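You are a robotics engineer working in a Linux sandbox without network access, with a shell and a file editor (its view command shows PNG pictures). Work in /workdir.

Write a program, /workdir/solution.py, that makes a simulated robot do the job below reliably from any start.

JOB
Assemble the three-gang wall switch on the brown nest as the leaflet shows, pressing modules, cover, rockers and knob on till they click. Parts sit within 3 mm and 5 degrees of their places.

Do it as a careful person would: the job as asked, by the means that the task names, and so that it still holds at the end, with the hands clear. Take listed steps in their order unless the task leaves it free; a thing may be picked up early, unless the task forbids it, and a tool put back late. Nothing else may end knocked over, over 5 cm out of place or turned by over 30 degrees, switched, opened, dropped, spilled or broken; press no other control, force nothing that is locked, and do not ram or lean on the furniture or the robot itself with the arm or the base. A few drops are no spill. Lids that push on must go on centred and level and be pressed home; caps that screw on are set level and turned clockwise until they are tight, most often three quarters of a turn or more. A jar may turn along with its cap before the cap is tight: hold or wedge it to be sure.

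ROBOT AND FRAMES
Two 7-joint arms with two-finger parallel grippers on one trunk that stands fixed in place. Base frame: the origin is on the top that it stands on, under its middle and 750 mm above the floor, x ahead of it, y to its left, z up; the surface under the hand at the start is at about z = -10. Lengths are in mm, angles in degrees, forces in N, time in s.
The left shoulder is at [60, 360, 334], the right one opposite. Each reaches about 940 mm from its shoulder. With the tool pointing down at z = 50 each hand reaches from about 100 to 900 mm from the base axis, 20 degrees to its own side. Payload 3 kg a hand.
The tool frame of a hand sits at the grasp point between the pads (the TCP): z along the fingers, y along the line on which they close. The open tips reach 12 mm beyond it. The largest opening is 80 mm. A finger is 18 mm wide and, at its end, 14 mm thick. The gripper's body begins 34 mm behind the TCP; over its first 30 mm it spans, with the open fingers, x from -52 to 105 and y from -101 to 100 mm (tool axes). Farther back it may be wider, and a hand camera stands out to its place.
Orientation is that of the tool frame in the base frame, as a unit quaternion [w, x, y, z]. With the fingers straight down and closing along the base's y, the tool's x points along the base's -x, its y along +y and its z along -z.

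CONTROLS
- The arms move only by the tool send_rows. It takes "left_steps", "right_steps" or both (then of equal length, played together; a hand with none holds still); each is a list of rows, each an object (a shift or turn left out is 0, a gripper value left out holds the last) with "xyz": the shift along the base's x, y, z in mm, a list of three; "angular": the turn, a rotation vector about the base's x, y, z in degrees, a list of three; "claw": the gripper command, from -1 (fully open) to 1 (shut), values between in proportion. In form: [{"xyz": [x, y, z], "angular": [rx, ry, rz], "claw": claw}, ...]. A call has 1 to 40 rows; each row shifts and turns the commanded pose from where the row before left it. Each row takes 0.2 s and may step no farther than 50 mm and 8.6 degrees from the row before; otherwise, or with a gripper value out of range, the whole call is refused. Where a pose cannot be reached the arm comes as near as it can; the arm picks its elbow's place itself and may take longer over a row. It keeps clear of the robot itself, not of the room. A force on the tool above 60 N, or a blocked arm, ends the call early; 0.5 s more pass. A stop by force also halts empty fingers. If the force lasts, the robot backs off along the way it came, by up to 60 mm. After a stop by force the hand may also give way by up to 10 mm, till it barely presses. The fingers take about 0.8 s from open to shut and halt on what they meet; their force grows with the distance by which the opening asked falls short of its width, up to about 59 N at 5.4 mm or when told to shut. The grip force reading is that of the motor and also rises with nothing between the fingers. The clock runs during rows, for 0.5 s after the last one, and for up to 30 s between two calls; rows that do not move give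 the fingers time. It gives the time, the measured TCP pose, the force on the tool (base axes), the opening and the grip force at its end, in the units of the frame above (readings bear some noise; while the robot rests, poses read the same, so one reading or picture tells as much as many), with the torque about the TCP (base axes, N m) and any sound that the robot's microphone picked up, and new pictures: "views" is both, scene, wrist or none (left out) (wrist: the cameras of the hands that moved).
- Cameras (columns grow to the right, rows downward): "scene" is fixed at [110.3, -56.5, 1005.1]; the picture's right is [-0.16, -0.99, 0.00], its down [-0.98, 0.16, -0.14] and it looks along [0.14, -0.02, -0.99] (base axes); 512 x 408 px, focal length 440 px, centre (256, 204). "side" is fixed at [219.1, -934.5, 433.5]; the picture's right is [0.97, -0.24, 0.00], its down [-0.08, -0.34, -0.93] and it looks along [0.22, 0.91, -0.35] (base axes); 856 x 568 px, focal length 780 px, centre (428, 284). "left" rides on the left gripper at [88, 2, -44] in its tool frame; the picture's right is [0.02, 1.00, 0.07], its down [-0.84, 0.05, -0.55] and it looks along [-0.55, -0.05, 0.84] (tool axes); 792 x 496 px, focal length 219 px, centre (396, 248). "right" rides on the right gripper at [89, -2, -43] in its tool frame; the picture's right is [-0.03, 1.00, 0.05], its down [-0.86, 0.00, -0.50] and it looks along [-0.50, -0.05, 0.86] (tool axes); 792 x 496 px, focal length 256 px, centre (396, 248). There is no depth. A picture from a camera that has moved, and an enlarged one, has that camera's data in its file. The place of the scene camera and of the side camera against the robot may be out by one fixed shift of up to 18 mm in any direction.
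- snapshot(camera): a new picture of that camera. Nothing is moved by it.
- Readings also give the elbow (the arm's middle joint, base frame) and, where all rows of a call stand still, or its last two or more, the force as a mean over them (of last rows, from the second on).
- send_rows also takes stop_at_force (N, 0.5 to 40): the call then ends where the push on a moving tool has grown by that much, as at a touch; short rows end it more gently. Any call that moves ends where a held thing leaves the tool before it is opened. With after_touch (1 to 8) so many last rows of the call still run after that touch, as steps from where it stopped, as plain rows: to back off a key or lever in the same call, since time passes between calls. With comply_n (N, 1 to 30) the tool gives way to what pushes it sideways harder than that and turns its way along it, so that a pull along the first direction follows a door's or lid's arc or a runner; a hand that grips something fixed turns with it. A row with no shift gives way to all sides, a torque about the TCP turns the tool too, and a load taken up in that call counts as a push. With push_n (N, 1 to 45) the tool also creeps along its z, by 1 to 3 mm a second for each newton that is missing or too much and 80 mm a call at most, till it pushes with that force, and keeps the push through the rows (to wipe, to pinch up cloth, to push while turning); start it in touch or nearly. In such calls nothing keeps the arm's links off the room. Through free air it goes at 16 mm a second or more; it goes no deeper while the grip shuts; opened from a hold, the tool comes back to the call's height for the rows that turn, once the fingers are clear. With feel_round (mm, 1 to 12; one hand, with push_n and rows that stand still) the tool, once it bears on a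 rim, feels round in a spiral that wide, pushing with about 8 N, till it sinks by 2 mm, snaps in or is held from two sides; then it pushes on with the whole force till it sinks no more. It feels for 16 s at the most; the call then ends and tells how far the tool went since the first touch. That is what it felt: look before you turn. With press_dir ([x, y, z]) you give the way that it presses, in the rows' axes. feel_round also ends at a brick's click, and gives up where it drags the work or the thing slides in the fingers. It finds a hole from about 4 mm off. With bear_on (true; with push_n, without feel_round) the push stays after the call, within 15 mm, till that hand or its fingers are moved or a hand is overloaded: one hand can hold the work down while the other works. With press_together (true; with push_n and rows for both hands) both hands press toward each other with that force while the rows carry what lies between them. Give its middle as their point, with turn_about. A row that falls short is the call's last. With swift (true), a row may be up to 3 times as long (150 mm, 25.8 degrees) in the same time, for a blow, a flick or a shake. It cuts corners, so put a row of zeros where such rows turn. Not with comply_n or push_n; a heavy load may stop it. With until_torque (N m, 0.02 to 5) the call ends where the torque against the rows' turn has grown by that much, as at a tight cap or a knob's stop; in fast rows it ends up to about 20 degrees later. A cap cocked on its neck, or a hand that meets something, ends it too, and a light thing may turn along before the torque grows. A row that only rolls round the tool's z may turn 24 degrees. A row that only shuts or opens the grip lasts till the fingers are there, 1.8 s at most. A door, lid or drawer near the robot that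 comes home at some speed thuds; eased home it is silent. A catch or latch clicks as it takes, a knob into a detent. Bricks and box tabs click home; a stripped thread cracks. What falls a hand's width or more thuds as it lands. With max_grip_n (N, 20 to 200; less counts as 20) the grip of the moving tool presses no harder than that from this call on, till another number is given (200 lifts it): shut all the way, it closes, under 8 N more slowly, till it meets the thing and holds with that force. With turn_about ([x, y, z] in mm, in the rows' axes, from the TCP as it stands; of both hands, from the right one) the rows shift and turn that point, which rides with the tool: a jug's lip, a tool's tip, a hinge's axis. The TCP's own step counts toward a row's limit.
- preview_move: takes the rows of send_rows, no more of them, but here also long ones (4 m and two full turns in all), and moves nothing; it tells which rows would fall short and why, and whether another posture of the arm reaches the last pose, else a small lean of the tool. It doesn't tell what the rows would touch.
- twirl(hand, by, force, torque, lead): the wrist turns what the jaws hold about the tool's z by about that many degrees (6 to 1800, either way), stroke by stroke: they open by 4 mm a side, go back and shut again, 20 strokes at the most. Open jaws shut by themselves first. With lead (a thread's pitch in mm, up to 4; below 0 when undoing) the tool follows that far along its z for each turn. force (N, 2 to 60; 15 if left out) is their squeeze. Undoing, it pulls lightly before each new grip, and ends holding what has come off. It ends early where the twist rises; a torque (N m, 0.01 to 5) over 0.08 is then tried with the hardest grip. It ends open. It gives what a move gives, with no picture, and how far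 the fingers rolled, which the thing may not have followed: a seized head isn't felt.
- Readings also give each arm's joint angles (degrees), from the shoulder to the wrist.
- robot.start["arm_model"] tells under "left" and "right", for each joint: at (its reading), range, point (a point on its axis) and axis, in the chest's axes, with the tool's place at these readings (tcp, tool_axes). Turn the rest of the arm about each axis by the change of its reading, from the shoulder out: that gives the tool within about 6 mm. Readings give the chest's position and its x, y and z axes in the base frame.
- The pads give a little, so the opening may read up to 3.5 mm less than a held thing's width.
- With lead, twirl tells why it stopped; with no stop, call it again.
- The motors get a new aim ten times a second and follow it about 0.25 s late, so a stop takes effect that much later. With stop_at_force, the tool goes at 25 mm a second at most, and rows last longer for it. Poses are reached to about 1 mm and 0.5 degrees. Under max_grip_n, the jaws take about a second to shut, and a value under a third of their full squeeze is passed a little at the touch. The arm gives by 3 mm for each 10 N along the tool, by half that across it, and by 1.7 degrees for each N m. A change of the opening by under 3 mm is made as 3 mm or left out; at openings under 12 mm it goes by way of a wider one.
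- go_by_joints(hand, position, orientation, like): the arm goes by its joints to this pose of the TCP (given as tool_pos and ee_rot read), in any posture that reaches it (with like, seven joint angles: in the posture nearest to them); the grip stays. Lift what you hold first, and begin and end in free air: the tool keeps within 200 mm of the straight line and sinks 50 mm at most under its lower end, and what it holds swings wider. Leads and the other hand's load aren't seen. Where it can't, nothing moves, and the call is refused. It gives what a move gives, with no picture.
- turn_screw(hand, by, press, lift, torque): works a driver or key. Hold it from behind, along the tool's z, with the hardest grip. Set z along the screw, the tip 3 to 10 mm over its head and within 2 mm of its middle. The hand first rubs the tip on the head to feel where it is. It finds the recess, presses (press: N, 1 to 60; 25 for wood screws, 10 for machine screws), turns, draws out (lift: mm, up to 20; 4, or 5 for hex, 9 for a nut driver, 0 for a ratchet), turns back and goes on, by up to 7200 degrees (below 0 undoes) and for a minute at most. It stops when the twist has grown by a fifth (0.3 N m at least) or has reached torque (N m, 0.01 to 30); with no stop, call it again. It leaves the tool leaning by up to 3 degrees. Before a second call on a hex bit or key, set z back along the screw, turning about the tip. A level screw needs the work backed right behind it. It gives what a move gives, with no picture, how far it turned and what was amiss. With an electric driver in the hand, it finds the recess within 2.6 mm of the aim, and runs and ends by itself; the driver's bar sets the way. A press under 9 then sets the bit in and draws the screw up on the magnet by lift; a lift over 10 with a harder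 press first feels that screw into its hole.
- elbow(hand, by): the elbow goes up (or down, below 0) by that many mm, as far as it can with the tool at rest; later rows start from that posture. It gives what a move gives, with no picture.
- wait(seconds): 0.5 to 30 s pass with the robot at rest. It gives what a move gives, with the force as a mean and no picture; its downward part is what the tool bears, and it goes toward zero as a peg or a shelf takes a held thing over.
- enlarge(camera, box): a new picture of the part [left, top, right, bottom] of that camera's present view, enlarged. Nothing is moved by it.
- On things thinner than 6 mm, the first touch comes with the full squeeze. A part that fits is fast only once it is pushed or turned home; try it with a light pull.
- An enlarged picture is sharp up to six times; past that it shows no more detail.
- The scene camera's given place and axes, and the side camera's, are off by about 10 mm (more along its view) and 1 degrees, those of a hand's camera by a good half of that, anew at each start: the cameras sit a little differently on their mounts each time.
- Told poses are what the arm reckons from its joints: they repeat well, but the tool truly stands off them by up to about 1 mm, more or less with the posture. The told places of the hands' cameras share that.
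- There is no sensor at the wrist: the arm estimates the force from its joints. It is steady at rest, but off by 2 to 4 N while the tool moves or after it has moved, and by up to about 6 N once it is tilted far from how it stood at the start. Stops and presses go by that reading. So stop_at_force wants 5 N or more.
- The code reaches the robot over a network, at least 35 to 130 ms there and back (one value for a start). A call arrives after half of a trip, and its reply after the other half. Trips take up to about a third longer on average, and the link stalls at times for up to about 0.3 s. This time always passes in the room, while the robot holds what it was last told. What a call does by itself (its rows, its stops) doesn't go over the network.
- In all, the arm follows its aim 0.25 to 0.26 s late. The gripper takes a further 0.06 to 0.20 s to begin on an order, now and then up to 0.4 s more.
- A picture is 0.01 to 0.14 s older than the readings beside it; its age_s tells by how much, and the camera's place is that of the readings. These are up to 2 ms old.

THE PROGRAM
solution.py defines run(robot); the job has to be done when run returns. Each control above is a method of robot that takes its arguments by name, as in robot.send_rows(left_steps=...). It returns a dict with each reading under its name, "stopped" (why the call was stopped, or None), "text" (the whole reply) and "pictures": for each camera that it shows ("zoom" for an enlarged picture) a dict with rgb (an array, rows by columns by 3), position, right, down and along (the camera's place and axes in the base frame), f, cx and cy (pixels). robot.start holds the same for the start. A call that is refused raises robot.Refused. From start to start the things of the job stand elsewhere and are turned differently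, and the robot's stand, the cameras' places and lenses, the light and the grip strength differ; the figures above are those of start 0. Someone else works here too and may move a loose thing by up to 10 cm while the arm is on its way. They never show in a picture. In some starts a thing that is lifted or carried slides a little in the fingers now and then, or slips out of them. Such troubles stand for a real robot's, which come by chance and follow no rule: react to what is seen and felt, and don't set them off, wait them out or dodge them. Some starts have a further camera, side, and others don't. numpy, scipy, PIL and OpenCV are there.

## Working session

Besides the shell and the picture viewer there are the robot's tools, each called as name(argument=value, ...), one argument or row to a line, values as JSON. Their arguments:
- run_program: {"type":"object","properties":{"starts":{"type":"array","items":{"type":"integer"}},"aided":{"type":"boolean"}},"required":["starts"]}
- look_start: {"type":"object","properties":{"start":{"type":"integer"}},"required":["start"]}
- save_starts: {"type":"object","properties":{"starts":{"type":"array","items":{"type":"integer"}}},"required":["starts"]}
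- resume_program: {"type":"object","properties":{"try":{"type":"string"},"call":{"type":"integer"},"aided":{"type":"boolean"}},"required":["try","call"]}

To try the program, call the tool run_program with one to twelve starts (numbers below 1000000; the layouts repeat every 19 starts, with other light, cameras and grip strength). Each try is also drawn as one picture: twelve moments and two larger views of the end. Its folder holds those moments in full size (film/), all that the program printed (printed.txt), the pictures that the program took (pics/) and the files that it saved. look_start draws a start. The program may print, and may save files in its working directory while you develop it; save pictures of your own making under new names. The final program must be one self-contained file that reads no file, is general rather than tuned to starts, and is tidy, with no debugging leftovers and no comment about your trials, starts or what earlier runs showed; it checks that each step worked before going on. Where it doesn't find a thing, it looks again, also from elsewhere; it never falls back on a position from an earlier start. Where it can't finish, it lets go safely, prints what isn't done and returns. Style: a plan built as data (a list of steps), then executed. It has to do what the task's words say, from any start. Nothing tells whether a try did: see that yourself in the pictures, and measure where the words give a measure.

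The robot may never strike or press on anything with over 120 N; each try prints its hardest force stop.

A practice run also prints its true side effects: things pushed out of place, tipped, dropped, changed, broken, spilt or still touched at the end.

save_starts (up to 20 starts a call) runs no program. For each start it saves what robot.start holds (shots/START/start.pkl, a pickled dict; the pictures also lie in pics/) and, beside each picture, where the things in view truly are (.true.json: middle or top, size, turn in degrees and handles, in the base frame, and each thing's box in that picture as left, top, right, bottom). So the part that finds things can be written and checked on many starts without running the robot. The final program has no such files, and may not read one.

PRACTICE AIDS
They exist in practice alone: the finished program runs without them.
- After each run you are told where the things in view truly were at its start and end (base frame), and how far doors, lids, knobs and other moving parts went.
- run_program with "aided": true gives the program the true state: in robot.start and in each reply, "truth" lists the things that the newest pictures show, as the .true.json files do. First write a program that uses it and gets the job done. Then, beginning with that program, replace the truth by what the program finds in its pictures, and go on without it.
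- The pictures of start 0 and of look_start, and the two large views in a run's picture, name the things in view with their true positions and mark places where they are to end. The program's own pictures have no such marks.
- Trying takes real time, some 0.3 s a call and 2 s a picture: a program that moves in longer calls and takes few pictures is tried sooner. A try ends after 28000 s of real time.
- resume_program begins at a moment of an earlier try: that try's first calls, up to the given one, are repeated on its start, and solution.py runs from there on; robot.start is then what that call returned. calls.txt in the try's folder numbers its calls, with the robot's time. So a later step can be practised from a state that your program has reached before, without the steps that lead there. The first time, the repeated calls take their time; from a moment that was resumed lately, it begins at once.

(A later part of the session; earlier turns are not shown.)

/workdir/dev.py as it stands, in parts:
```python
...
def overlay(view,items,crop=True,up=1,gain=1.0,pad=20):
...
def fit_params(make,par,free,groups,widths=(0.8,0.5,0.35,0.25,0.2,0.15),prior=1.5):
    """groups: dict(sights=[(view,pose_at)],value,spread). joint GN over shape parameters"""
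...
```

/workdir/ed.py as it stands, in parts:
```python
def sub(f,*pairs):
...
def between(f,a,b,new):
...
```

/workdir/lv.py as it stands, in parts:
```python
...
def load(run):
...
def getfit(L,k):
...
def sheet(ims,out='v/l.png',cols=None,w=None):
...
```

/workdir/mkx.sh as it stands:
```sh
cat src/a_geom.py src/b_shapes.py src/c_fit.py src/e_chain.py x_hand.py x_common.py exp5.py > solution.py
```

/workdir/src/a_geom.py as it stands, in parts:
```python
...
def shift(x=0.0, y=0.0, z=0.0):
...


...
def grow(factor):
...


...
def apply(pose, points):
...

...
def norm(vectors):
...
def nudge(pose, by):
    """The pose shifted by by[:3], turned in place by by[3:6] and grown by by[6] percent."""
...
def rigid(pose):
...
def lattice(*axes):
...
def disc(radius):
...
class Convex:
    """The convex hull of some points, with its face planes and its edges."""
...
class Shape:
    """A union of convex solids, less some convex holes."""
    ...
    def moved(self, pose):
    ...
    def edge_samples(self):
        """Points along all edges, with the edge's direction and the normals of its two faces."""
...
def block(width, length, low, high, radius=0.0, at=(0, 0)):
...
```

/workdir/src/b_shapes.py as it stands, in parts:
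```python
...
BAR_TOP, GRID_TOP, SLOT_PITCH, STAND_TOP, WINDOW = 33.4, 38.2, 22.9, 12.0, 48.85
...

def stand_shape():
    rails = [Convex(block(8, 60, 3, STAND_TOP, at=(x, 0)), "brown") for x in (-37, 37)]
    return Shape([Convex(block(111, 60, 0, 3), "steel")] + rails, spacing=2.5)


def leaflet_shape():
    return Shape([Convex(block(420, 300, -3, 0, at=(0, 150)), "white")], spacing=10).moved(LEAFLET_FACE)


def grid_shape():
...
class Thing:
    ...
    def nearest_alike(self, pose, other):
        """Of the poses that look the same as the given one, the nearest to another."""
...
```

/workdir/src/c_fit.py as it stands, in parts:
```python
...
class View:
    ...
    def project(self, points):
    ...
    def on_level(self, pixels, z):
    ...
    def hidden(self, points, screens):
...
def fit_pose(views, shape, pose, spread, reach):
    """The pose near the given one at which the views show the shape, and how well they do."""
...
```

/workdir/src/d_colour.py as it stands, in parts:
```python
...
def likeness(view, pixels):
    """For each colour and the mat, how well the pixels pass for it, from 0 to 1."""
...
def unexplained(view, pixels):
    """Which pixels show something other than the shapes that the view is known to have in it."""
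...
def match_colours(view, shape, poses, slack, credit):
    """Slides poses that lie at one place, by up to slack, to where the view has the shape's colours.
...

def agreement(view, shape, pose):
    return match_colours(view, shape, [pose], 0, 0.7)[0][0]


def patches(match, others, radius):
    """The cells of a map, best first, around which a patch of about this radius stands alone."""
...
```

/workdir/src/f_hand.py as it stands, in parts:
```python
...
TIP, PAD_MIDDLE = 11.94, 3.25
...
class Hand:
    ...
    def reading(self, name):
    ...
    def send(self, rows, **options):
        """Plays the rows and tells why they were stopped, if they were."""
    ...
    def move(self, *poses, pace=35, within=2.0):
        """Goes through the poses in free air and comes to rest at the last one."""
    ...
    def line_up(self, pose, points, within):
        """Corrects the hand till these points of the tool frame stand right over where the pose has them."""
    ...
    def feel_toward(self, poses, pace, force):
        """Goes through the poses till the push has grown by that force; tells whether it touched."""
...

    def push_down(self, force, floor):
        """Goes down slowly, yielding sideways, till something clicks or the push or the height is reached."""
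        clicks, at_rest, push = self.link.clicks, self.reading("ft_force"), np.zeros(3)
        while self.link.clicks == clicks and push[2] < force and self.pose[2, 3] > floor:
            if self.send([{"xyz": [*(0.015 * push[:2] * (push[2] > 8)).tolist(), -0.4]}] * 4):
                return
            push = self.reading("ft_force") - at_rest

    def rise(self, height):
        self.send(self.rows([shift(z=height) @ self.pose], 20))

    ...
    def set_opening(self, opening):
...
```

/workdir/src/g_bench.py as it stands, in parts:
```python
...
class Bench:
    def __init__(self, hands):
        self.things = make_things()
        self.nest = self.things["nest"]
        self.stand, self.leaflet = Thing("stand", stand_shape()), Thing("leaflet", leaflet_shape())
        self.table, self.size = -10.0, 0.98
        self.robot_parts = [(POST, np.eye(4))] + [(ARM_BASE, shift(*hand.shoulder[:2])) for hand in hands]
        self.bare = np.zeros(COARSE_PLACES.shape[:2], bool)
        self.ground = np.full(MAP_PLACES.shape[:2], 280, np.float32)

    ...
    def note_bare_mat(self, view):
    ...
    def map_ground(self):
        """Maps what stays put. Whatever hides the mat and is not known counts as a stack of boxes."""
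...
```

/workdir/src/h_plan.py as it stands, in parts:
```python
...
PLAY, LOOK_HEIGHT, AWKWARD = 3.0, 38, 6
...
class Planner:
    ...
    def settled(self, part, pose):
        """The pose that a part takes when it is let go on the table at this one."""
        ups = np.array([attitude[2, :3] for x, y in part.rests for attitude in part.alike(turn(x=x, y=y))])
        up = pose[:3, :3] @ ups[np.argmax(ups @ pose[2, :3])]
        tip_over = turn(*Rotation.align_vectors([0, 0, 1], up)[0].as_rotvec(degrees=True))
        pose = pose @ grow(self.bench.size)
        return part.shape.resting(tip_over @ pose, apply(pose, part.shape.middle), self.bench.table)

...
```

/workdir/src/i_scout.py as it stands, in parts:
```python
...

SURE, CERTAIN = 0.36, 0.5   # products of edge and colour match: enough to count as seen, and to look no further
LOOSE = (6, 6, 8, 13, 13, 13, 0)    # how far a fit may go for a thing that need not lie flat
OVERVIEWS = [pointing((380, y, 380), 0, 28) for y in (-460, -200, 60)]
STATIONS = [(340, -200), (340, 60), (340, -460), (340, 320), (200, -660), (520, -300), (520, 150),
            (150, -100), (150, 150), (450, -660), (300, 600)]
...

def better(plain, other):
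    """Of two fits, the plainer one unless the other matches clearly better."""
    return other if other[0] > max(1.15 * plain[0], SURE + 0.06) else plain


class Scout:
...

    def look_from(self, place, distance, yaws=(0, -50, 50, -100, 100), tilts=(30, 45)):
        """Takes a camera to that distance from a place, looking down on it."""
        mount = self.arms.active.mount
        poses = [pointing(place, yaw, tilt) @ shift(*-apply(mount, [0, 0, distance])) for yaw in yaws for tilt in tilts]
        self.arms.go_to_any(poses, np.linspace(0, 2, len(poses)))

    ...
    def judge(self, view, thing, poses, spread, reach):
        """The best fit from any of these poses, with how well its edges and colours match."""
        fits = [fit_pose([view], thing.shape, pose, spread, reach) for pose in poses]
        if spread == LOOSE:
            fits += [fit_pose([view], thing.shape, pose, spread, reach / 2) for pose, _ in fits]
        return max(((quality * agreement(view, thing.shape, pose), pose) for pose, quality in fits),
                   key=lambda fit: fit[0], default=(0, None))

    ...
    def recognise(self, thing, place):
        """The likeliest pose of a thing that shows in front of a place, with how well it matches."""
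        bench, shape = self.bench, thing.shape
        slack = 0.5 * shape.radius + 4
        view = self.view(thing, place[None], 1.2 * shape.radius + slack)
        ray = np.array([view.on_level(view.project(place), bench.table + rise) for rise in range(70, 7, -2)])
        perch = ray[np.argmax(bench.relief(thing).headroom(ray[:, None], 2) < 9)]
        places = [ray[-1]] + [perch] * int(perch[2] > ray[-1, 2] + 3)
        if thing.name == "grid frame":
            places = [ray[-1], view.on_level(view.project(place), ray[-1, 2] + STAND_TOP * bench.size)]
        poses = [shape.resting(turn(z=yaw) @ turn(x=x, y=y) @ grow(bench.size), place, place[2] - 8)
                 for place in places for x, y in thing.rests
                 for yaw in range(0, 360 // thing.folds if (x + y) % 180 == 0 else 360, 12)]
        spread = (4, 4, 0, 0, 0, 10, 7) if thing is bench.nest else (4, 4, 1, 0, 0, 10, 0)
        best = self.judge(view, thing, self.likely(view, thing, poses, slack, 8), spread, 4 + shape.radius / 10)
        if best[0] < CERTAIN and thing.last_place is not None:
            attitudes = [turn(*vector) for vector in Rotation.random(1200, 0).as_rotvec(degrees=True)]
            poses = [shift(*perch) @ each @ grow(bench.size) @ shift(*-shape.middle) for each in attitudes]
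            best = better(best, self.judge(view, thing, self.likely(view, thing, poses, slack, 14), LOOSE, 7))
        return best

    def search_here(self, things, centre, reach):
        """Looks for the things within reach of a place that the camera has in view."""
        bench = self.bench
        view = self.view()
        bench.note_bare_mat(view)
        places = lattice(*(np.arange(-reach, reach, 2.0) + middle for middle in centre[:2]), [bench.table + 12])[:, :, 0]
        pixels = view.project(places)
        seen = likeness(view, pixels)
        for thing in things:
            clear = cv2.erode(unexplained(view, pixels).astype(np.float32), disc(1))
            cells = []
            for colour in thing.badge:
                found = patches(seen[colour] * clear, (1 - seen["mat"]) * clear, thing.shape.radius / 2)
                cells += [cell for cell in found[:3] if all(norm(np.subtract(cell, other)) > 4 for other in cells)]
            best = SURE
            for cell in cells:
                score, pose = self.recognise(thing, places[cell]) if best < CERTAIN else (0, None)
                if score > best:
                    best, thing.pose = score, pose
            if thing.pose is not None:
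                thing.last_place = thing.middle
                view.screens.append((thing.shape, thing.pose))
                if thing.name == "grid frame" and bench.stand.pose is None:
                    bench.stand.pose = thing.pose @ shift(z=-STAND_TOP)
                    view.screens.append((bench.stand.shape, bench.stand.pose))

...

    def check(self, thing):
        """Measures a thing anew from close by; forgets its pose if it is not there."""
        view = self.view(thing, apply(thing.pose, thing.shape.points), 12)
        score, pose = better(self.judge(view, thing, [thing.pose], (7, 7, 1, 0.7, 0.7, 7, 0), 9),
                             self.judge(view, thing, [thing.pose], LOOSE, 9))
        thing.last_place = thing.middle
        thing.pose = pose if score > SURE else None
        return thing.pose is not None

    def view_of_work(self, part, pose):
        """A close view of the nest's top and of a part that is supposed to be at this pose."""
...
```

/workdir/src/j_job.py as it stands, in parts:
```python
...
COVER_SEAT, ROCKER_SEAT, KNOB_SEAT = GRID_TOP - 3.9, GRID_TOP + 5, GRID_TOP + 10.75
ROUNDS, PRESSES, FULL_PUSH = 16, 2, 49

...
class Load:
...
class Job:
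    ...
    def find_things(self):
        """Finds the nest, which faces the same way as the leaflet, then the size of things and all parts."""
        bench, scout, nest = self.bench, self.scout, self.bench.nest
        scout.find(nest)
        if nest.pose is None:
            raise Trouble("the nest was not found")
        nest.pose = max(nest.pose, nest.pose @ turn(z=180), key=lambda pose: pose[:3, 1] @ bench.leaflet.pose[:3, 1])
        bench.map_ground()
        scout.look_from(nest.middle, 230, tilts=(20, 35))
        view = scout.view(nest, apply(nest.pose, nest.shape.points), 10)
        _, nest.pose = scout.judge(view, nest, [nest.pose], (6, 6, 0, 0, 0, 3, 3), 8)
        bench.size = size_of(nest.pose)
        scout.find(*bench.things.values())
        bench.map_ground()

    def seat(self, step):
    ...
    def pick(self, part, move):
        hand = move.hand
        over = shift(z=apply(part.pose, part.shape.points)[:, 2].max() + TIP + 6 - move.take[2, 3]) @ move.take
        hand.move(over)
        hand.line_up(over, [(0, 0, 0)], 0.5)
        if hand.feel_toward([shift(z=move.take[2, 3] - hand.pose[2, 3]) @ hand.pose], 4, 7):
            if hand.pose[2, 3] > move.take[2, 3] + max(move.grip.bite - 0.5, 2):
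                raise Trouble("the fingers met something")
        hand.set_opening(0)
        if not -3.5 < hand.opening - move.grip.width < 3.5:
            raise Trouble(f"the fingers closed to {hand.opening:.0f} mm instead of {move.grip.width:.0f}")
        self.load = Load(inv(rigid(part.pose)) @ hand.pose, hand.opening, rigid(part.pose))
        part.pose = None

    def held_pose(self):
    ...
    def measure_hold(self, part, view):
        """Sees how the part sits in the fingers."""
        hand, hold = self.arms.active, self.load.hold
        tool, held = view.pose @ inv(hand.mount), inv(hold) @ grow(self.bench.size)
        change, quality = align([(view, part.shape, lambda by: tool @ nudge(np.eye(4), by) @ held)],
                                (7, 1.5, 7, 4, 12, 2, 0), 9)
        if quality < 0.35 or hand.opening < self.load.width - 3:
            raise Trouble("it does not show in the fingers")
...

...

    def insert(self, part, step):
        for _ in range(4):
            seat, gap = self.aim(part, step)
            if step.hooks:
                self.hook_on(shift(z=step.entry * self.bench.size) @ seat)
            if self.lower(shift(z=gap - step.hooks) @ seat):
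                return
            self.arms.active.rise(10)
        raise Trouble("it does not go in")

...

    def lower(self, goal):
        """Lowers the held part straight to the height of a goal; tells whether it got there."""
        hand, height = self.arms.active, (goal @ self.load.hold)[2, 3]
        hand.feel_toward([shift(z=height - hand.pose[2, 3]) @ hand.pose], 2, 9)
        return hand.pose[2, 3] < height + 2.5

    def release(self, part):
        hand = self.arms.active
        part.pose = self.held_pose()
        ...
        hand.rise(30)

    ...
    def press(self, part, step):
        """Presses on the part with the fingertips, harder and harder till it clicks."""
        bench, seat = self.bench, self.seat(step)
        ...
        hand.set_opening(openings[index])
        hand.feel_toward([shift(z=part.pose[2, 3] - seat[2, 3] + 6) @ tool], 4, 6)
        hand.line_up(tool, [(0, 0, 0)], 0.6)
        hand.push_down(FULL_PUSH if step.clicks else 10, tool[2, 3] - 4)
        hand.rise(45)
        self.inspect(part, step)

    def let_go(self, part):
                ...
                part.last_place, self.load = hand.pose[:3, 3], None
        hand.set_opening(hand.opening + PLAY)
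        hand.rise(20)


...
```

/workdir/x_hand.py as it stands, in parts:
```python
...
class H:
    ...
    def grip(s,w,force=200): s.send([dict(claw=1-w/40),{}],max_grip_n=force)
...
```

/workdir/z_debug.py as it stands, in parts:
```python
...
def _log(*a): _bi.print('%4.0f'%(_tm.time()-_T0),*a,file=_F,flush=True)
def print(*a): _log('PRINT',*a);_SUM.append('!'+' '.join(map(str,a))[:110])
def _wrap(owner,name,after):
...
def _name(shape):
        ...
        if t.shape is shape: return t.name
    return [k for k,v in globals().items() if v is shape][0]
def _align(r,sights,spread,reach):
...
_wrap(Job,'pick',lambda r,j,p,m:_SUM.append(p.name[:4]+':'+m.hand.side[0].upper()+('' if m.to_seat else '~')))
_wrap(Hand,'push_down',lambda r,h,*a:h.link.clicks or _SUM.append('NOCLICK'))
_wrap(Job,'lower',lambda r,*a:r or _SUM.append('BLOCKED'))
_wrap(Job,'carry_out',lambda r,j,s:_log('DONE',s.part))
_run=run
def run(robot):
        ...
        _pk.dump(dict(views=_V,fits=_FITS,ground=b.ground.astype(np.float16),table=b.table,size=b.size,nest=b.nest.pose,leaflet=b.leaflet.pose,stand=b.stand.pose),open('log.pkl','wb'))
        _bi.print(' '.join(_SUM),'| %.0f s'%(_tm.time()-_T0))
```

View /workdir/v/l.png

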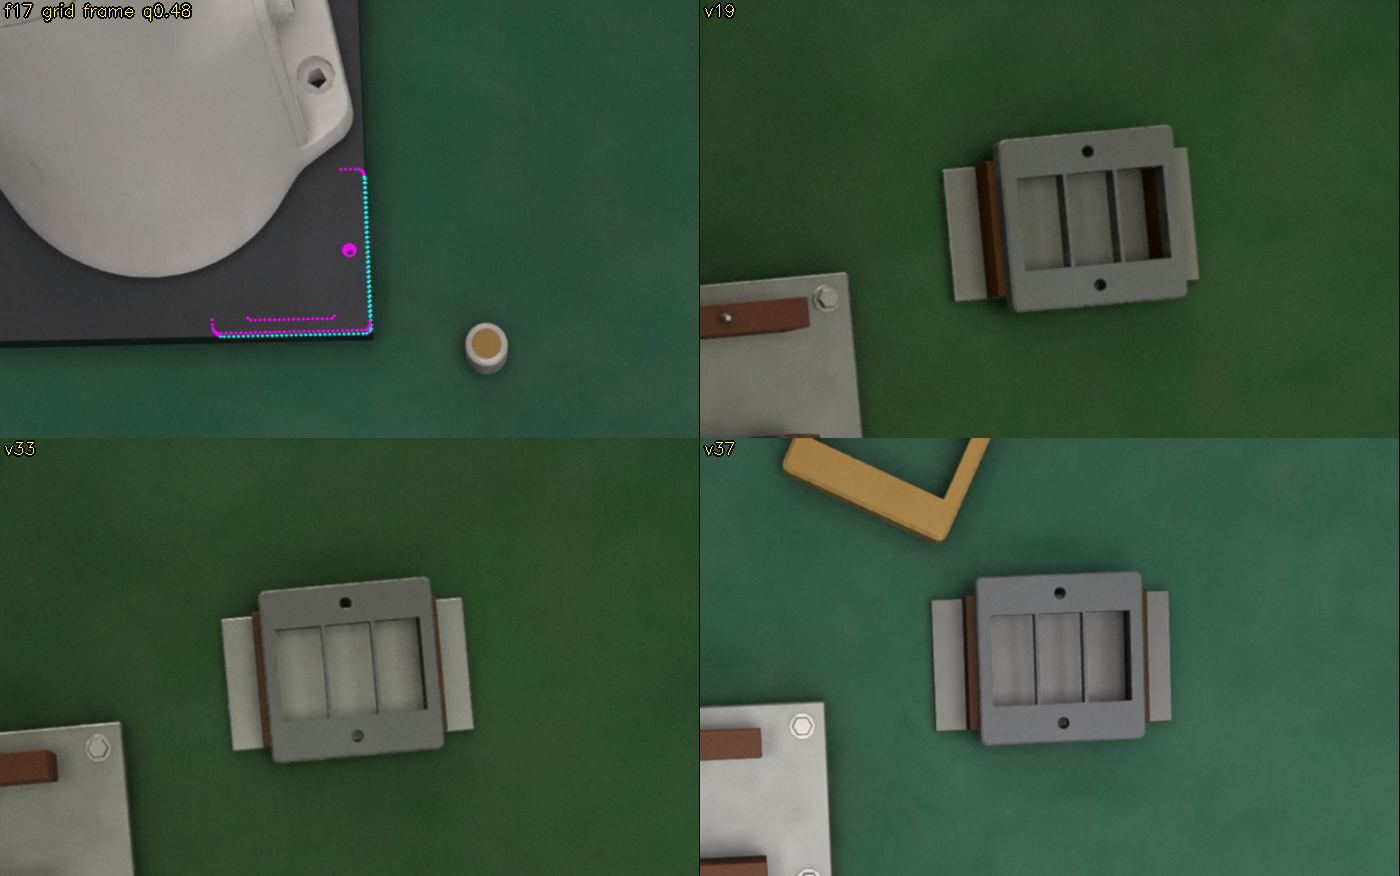

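```bash
cd /workdir && cat > e1.py <<'E'
from ed import *
between('b_shapes.py','def stand_shape','def leaflet_shape','''def stand_shape(with_grid=False):
    solids = [Convex(block(8, 60, 3, STAND_TOP, at=(x, 0)), "brown") for x in (-37, 37)]
    solids.append(Convex(block(111, 60, 0, 3), "steel"))
    grid = grid_shape().moved(shift(z=STAND_TOP))
    return Shape(solids + grid.solids, grid.holes, 2.5) if with_grid else Shape(solids, spacing=2.5)


''')
sub('g_bench.py','''        self.stand, self.leaflet = Thing("stand", stand_shape()), Thing("leaflet", leaflet_shape())
''','''        self.stand = Thing("stand", stand_shape(with_grid=True), ("grey", "steel"))
        self.leaflet = Thing("leaflet", leaflet_shape())
''')
sub('h_plan.py','''        up = pose[:3, :3] @ ups[np.argmax(ups @ pose[2, :3])]''','''        up = pose[:3, :3] @ ups[np.argmax(ups @ pose[2, :3])]''','        pose = pose @ grow(self.bench.size)\n','        pose = rigid(pose) @ grow(self.bench.size)\n')
sub('i_scout.py','SURE, CERTAIN = 0.36, 0.5   # products of edge and colour match: enough to count as seen, and to look no further\n',
'POSSIBLE, SURE, CERTAIN = 0.24, 0.38, 0.5   # grades of how well edges and colours match\nNEAR, FAR = 240, 450    # the camera\'s distance for a close look and for a search\n',
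'''        return max(((quality * agreement(view, thing.shape, pose), pose) for pose, quality in fits),
                   key=lambda fit: fit[0], default=(0, None))''','''        return best_of((quality * agreement(view, thing.shape, pose), pose) for pose, quality in fits)''',
'def better(plain','''def best_of(fits):
    return max(fits, key=lambda fit: fit[0], default=(0, None))


def better(plain''',
'''        if thing.name == "grid frame":
            places = [ray[-1], view.on_level(view.project(place), ray[-1, 2] + STAND_TOP * bench.size)]
''','')
between('i_scout.py','    def search_here','    def check','''    def search_here(self, things, centre, reach, enough):
        """Looks for the things within reach of a place that the camera has in view.

        Returns those that it may have seen but that do not match well enough, each with its place.
        """
        bench, view, doubts = self.bench, self.view(), []
        bench.note_bare_mat(view)
        places = lattice(*(np.arange(-reach, reach, 2.0) + mid for mid in centre[:2]), [bench.table + 12])[:, :, 0]
        pixels = view.project(places)
        seen = likeness(view, pixels)
        for thing in things:
            clear = cv2.erode(unexplained(view, pixels).astype(np.float32), disc(1))
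            cells, fits = [], []
            for colour in thing.badge:
                found = patches(seen[colour] * clear, (1 - seen["mat"]) * clear, thing.shape.radius / 2)
                cells += [cell for cell in found[:3] if all(norm(np.subtract(cell, other)) > 4 for other in cells)]
            while cells and best_of(fits)[0] < CERTAIN:
                fits.append(self.recognise(thing, places[cells.pop(0)]))
            score, pose = best_of(fits)
            if score > enough:
                thing.pose = pose
                thing.last_place = thing.middle
                view.screens.append((thing.shape, pose))
            elif score > POSSIBLE:
                doubts.append((thing, apply(pose, thing.shape.middle)))
        return doubts

    def find(self, *wanted):
        """Looks for those things whose poses are not known, first near where they were, then all over the bench."""
        self.searches += 1
        yaws = np.roll(LOOK_YAWS, self.searches)
        lookouts = [([thing], thing.last_place, distance, yaws + spin)
                    for thing in wanted if thing.last_place is not None
                    for distance, spin in ((NEAR, 0), (NEAR + 90, 180), (NEAR - 40, 90))]
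        lookouts += [(wanted, station, FAR, LOOK_YAWS) for station in STATIONS]
        while lookouts:
            sought, place, distance, yaws = lookouts.pop(0)
            if any(thing.pose is None for thing in sought):
                with suppress(Trouble):
                    self.look_from([*place[:2], self.bench.table], distance, yaws)
                    doubts = self.search_here([thing for thing in wanted if thing.pose is None],
                                              place, 0.7 * distance, CERTAIN if distance == FAR else SURE)
                    lookouts[:0] = [([thing], spot, NEAR, LOOK_YAWS) for thing, spot in doubts if distance == FAR]

''')
sub('i_scout.py','yaws=(0, -50, 50, -100, 100), tilts','yaws=LOOK_YAWS, tilts','OVERVIEWS = [','LOOK_YAWS = (0, -50, 50, -100, 100)\nOVERVIEWS = [')
sub('d_colour.py','''def agreement(view, shape, pose):
    return match_colours(view, shape, [pose], 0, 0.7)[0][0]''','''def agreement(view, shape, pose):
    """How well the colours of a shape at this pose match the view; less if most of it would be hidden."""
    in_sight = 1 - view.hidden(apply(pose, shape.edge_samples[0][::3]), view.screens).mean()
    return match_colours(view, shape, [pose], 0, 0.7)[0][0] * min(in_sight / 0.4, 1)''')
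between('f_hand.py','    def push_down','    def rise','''    def push_down(self, force, floor, drag=0.0):
        """Goes down slowly, yielding sideways, till something clicks or the push or the height is reached.

        drag: a level shift to make as soon as the tool bears on something.
        """
        clicks, at_rest, push = self.link.clicks, self.reading("ft_force"), np.zeros(3)
        for _ in range(40):
            if self.link.clicks > clicks or push[2] > force or self.pose[2, 3] < floor + 0.5:
                return
            aside = 0.06 * push[:2] * (push[2] > 8)
            if push[2] > 4:
                aside, drag = aside + drag, 0.0
            if self.send([{"xyz": (np.append(aside, max(floor - self.pose[2, 3], -1.6)) / 4).tolist()}] * 4):
                return
            push = self.reading("ft_force") - at_rest

''')
sub('j_job.py','ROUNDS, PRESSES, FULL_PUSH = 16, 2, 49','ROUNDS, PRESSES = 24, 3\nLIGHT_PUSH, FULL_PUSH = 18, 49',
'''        scout.find(*bench.things.values())
        bench.map_ground()
''','''        grid, stand = bench.things["grid frame"], bench.stand
        scout.find(stand, *(thing for thing in bench.things.values() if thing is not grid))
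        if stand.pose is not None:
            grid.pose, stand.shape = stand.pose @ shift(z=STAND_TOP), stand_shape()
        bench.map_ground()
''',
'''        self.load = Load(inv(rigid(part.pose)) @ hand.pose, hand.opening, rigid(part.pose))
''','''        miss = apply(inv(move.take), hand.pose[:3, 3]) * [1, 0, 1]
        self.load = Load(move.grip.hold @ shift(*miss), hand.opening, rigid(part.pose))
''',
'(7, 1.5, 7, 4, 12, 2, 0), 9)','(7, 0.4, 7, 3, 12, 2, 0), 9)',
'''            if self.lower(shift(z=gap - step.hooks) @ seat):
                return
            self.arms.active.rise(10)
''','''            floor = (seat @ self.load.hold)[2, 3] + gap - step.hooks
            hand.push_down(LIGHT_PUSH, floor)
            if not self.link.clicks and hand.pose[2, 3] > floor + 2.5:
                self.measure_hold(part, self.scout.view_of_work(part, self.held_pose()))
            if self.link.clicks or norm((self.held_pose() - seat)[:2, 3]) < 2.5:
                return
            hand.rise(15)
''','''    def insert(self, part, step):
''','''    def insert(self, part, step):
        """Sets the held part in as deep as the fingers allow; aims anew if it comes down beside its seat."""
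        hand = self.arms.active
''',
'''        hand.feel_toward([shift(z=part.pose[2, 3] - seat[2, 3] + 6) @ tool], 4, 6)
        hand.line_up(tool, [(0, 0, 0)], 0.6)
        hand.push_down(FULL_PUSH if step.clicks else 10, tool[2, 3] - 4)
''','''        tips = apply(tool, [0, 0, TIP])
        amiss = apply(rigid(part.nearest_alike(part.pose, seat)) @ inv(seat), tips) - tips
        over = shift(z=7) @ shift(*amiss) @ tool
        hand.feel_toward([over], 4, 6)
        hand.line_up(over, [(0, 0, 0)], 0.6)
        hand.push_down(FULL_PUSH if step.clicks else LIGHT_PUSH, tool[2, 3] - 4, -1.3 * amiss[:2])
''','''        """Presses on the part with the fingertips, harder and harder till it clicks."""''','''        """Sets the fingertips on the part, draws it straight and presses harder and harder till it clicks."""''',
'''        hand.set_opening(hand.opening + PLAY)
        hand.rise(20)
''','''        if hand.pose[2, 3] < self.bench.table + 110:
            hand.set_opening(hand.opening + PLAY)
            hand.rise(20)
''')
between('j_job.py','    def lower','    def release','''    def lower(self, goal):
        """Lowers the held part straight down till it touches or is level with its goal."""
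        hand = self.arms.active
        hand.feel_toward([shift(z=(goal @ self.load.hold)[2, 3] - hand.pose[2, 3]) @ hand.pose], 2, 9)

''')
E
python3 e1.py
python3 - <<'E'
s=open('/workdir/z_debug.py').read()
s=s.replace("_wrap(Hand,'push_down',lambda r,h,*a:h.link.clicks or _SUM.append('NOCLICK'))\n_wrap(Job,'lower',lambda r,*a:r or _SUM.append('BLOCKED'))\n","_wrap(Hand,'push_down',lambda r,h,f,*a:h.link.clicks or f<30 or _SUM.append('NOCLICK'))\n")
s=s.replace("_SUM.append('!'+' '.join(map(str,a))[:110])","_SUM.append('!'+(lambda t:'SLIP' if 'left the tool' in t else t[:150] if t.startswith('Stopped') else t.split(': ',1)[-1].replace('; trying again','')[:70])(' '.join(map(str,a))))")
s=s.replace("_bi.print(' '.join(_SUM),","_bi.print(' '.join(k+('x%d'%n if n>1 else '') for k,n in((k,len(list(g))) for k,g in itertools.groupby(_SUM)))[:900],")
s=s.replace("    return [k for k,v in globals().items() if v is shape][0]","    return ([k for k,v in globals().items() if v is shape]+['stand'])[0]")
open('/workdir/z_debug.py','w').write(s)
E
sh mk.sh; cat > t1.py <<'E'
from lv import *
S=stand_shape(True)
for r,ks in(('023_start5',(20,63)),('018_start3',(17,78,167,197)),('018_start7',(15,)),('023_start0',(23,)),('023_start2',(48,))):
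    L=load(r)
    for k in ks:
        V,sh,f=getfit(L,k);P=f['start']@shift(z=-12);P[2,3]=L['table']
        P,q=fit_pose([V],S,P,(4,4,1,0,0,10,0),10);print(r,k,'%.2f %.2f'%(q,agreement(V,S,P)),'grid agreement %.2f'%agreement(V,sh,f['pose']))
E
python3 t1.py; cat sim.py
```

```text
023_start5 20 0.42 0.82 grid agreement 0.59
023_start5 63 0.45 0.85 grid agreement 0.63
018_start3 17 0.21 0.63 grid agreement 0.69
018_start3 78 0.39 0.83 grid agreement 0.61
018_start3 167 0.36 0.81 grid agreement 0.58
018_start3 197 0.46 0.85 grid agreement 0.69
018_start7 15 0.50 0.91 grid agreement 0.63
023_start0 23 0.51 0.86 grid agreement 0.61
023_start2 48 0.49 0.79 grid agreement 0.71
"""kinematic stand-in for planner tests"""
from dev import *
import json
NAMES={'grid frame':'grid frame','light switch module':'light module','dimmer module':'dimmer module','heater switch module':'heater module','cover frame':'cover frame','white rocker':'white rocker','red rocker':'red rocker','dimmer knob':'knob'}
def truth(s):
    T={}
    for f in glob.glob(f'/workdir/shots/{s}/pics/*true*'):
        for t in json.load(open(f))['things'] or []: T[(t['name'],tuple(t['centre']))]=t
    return list(T.values())
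class FakeRobot:
    class Refused(Exception): pass
    def __init__(s,start):
        s.start=start;s.r={k:v for k,v in start.items() if k!='pictures'};s.n=0
    def bind(s,hands): s.ch={h.side:h.chain for h in hands}
    def play(s,k):
        h='left' if 'left_steps' in k else 'right';T=toolpose(s.r,h);q=np.array([s.r[h+'_joint angles']],float);w=s.r[h+'_width'];worst=0
        for r in k[h+'_steps']:
            p=T[:3,3]+r.get('xyz',0);T=turn(*r.get('angular',(0,0,0)))@T;T[:3,3]=p
            if 'claw' in r: w=40*(1-r['claw'])
            q,m=s.ch[h].approach(q,T[None],8);worst=max(worst,m[0])
        return h,T,q[0],w,worst
    def preview_move(s,**k): s.n+=1;return dict(text='every row is in reach' if s.play(k)[4]<2 else 'no')
    def send_rows(s,**k):
        h,T,q,w,_=s.play(k);s.r.update({h+'_tool_pos':T[:3,3].tolist(),h+'_ee_rot':np.roll(Rotation.from_matrix(T[:3,:3]).as_quat(),1).tolist(),h+'_joint angles':q.tolist(),h+'_width':w});return dict(s.r,stopped=None)
def setup(n):
    st=pickle.load(open(f'/workdir/shots/{n}/start.pkl','rb'));rb=FakeRobot(st);job=Job(rb);rb.bind(job.arms.hands);b=job.bench
    T=truth(n);g={t['name']:t for t in T};gr=g['grid frame'];b.size=g['cover frame']['size'][0]/86;b.table=g['cover frame']['foot_top_z'][0]
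    for k,v in NAMES.items():
        t=g[k];th=b.things[v];att=turn(z=t['yaw']+180)@turn(y=t['tilt'])@grow(b.size)
        th.pose=th.shape.resting(att,np.array(t['centre']),b.table+12*b.size*(v=='grid frame'));th.last_place=th.middle
    b.stand.pose=b.things['grid frame'].pose@shift(z=-12)
    b.nest.pose=shift(*gr['centre'][:2],b.table)@turn(z=gr['yaw'])@shift(171,61,0)@grow(b.size);b.nest.last_place=b.nest.middle
    lf=g['switch leaflet'];b.leaflet.pose=b.leaflet.shape.resting(turn(z=lf['yaw'])@grow(lf['size'][0]/420),np.array(lf['centre']),b.table+3)@shift(y=-20)
    b.bare[:]=True;b.map_ground()
    for t in T:
        if t['name'] in('boxed wall switch','switch bench bin'): raise_map(b.ground,Shape([box(*[(-x/2-8,x/2+8) for x in t['size'][:2]],(0,135))]),shift(*t['centre'][:2],b.table)@turn(z=t['yaw']))
    for h in job.arms.hands: h.move(pointing(h.shoulder+[340,0,46],0,0),h.parking)
    return job
def tp(T): c=coordinates(T);return '(%d,%d y%d t%d)'%(c[0],c[1],c[3],c[5])
def play(job,steps):
    b=job.bench;out=[]
    for step in steps:
        part=b.things[step.part];t0=time.time();o=[]
        for k in range(6):
            try: m,way=job.planner.next_move(part,job.seat(step))
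            except Trouble as e: o.append('FAIL');break
            m.hand.move(*way,m.take);m.hand.set_opening(m.grip.width);job.load=Load(m.grip.hold,m.grip.width,rigid(part.pose));part.pose=None
            try: job.carry(part,m.goal)
            except Trouble as e: o.append('NOCARRY')
            o.append('%s%s%.0f'%(m.hand.side[0].upper(),'' if m.to_seat else '~',m.cost))
            if m.to_seat: break
            part.pose=job.planner.settled(part,m.goal);part.last_place=part.middle
        part.pose=job.seat(step)@grow(b.size);part.seated=True
        out.append(step.part[:3]+':'+','.join(o)+('[%ds]'%(time.time()-t0) if time.time()-t0>6 else ''))
    return ' '.join(out)
PLAN=make_plan(('light module','dimmer module','heater module'),('white rocker','knob','red rocker'))
def one(n): return '%d %s'%(n,play(setup(n),PLAN))
if __name__=='__main__':
    from multiprocessing import Pool
    for r in Pool(2).imap(one,[int(a) for a in sys.argv[1:]] or range(19)): print(r,flush=True)
```

```bash
cd /workdir && cat > t1.py <<'E'
from lv import *
G=[];ims=[]
for r in ['018_start2','018_start3','018_start7','023_start0','023_start5','016_start7','016_start2','016_start3','015_start5']:
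    L=load(r);seen={}
    for k,f in enumerate(L['fits']):
        if f['name']=='grid frame' and f['q']>.52 and f['pose'][2,3]<L['table']+16 and f['pose'][1,3]>0: seen[f['view']]=k
    for k in list(seen.values())[:3]:
        V,sh,f=getfit(L,k);V.screens=[s for s in V.screens if len(s[0].solids)!=3 or s[0] is FINGER];P=f['pose']@shift(z=-12)
        G.append(dict(sights=[(V,lambda by,P=P:nudge(P,by))],value=np.zeros(7),spread=(5,5,5,1,1,3,0)))
def mk(pw,pl,ph,rx,rw,rl,top,gh,sw,sl,pitch,bd,by):
    s=[Convex(block(rw,rl,ph,top,at=(x,0)),'brown') for x in(-rx,rx)]+[Convex(block(pw,pl,0,ph),'steel'),Convex(block(79.7,79.7,top,top+gh,3.1),'grey')]
    return Shape(s,[Convex(block(sw,sl,top,top+gh,at=(k*pitch,0))) for k in(-1,0,1)]+[Convex(rod(bd,top,top+gh,(0,y),12)) for y in(-by,by)],2.5)
par=dict(pw=111,pl=60,ph=3,rx=37,rw=8,rl=60,top=12,gh=4.8,sw=21.55,sl=43.55,pitch=22.9,bd=5.9,by=30.87)
print(len(G));par=fit_params(mk,par,list(par),G,widths=(1.6,1.2,1,.8,.6,.5,.35,.25),prior=3)
sheet([(overlay(g['sights'][0][0],[(mk(**par),g['sights'][0][1](g['value']))],crop=False),'') for g in (G[1],G[6],G[8],G[10])])
E
python3 t1.py
```

```text
21
Q 0.58 pw=116.31(±0.09), pl=63.49(±0.08), ph=0.42(±0.13), rx=37.04, rw=2.95(±0.12), rl=63.84(±0.34), top=10.40(±0.11), gh=4.56, sw=21.41, sl=43.11, pitch=22.91, bd=5.41(±0.09), by=30.87
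```

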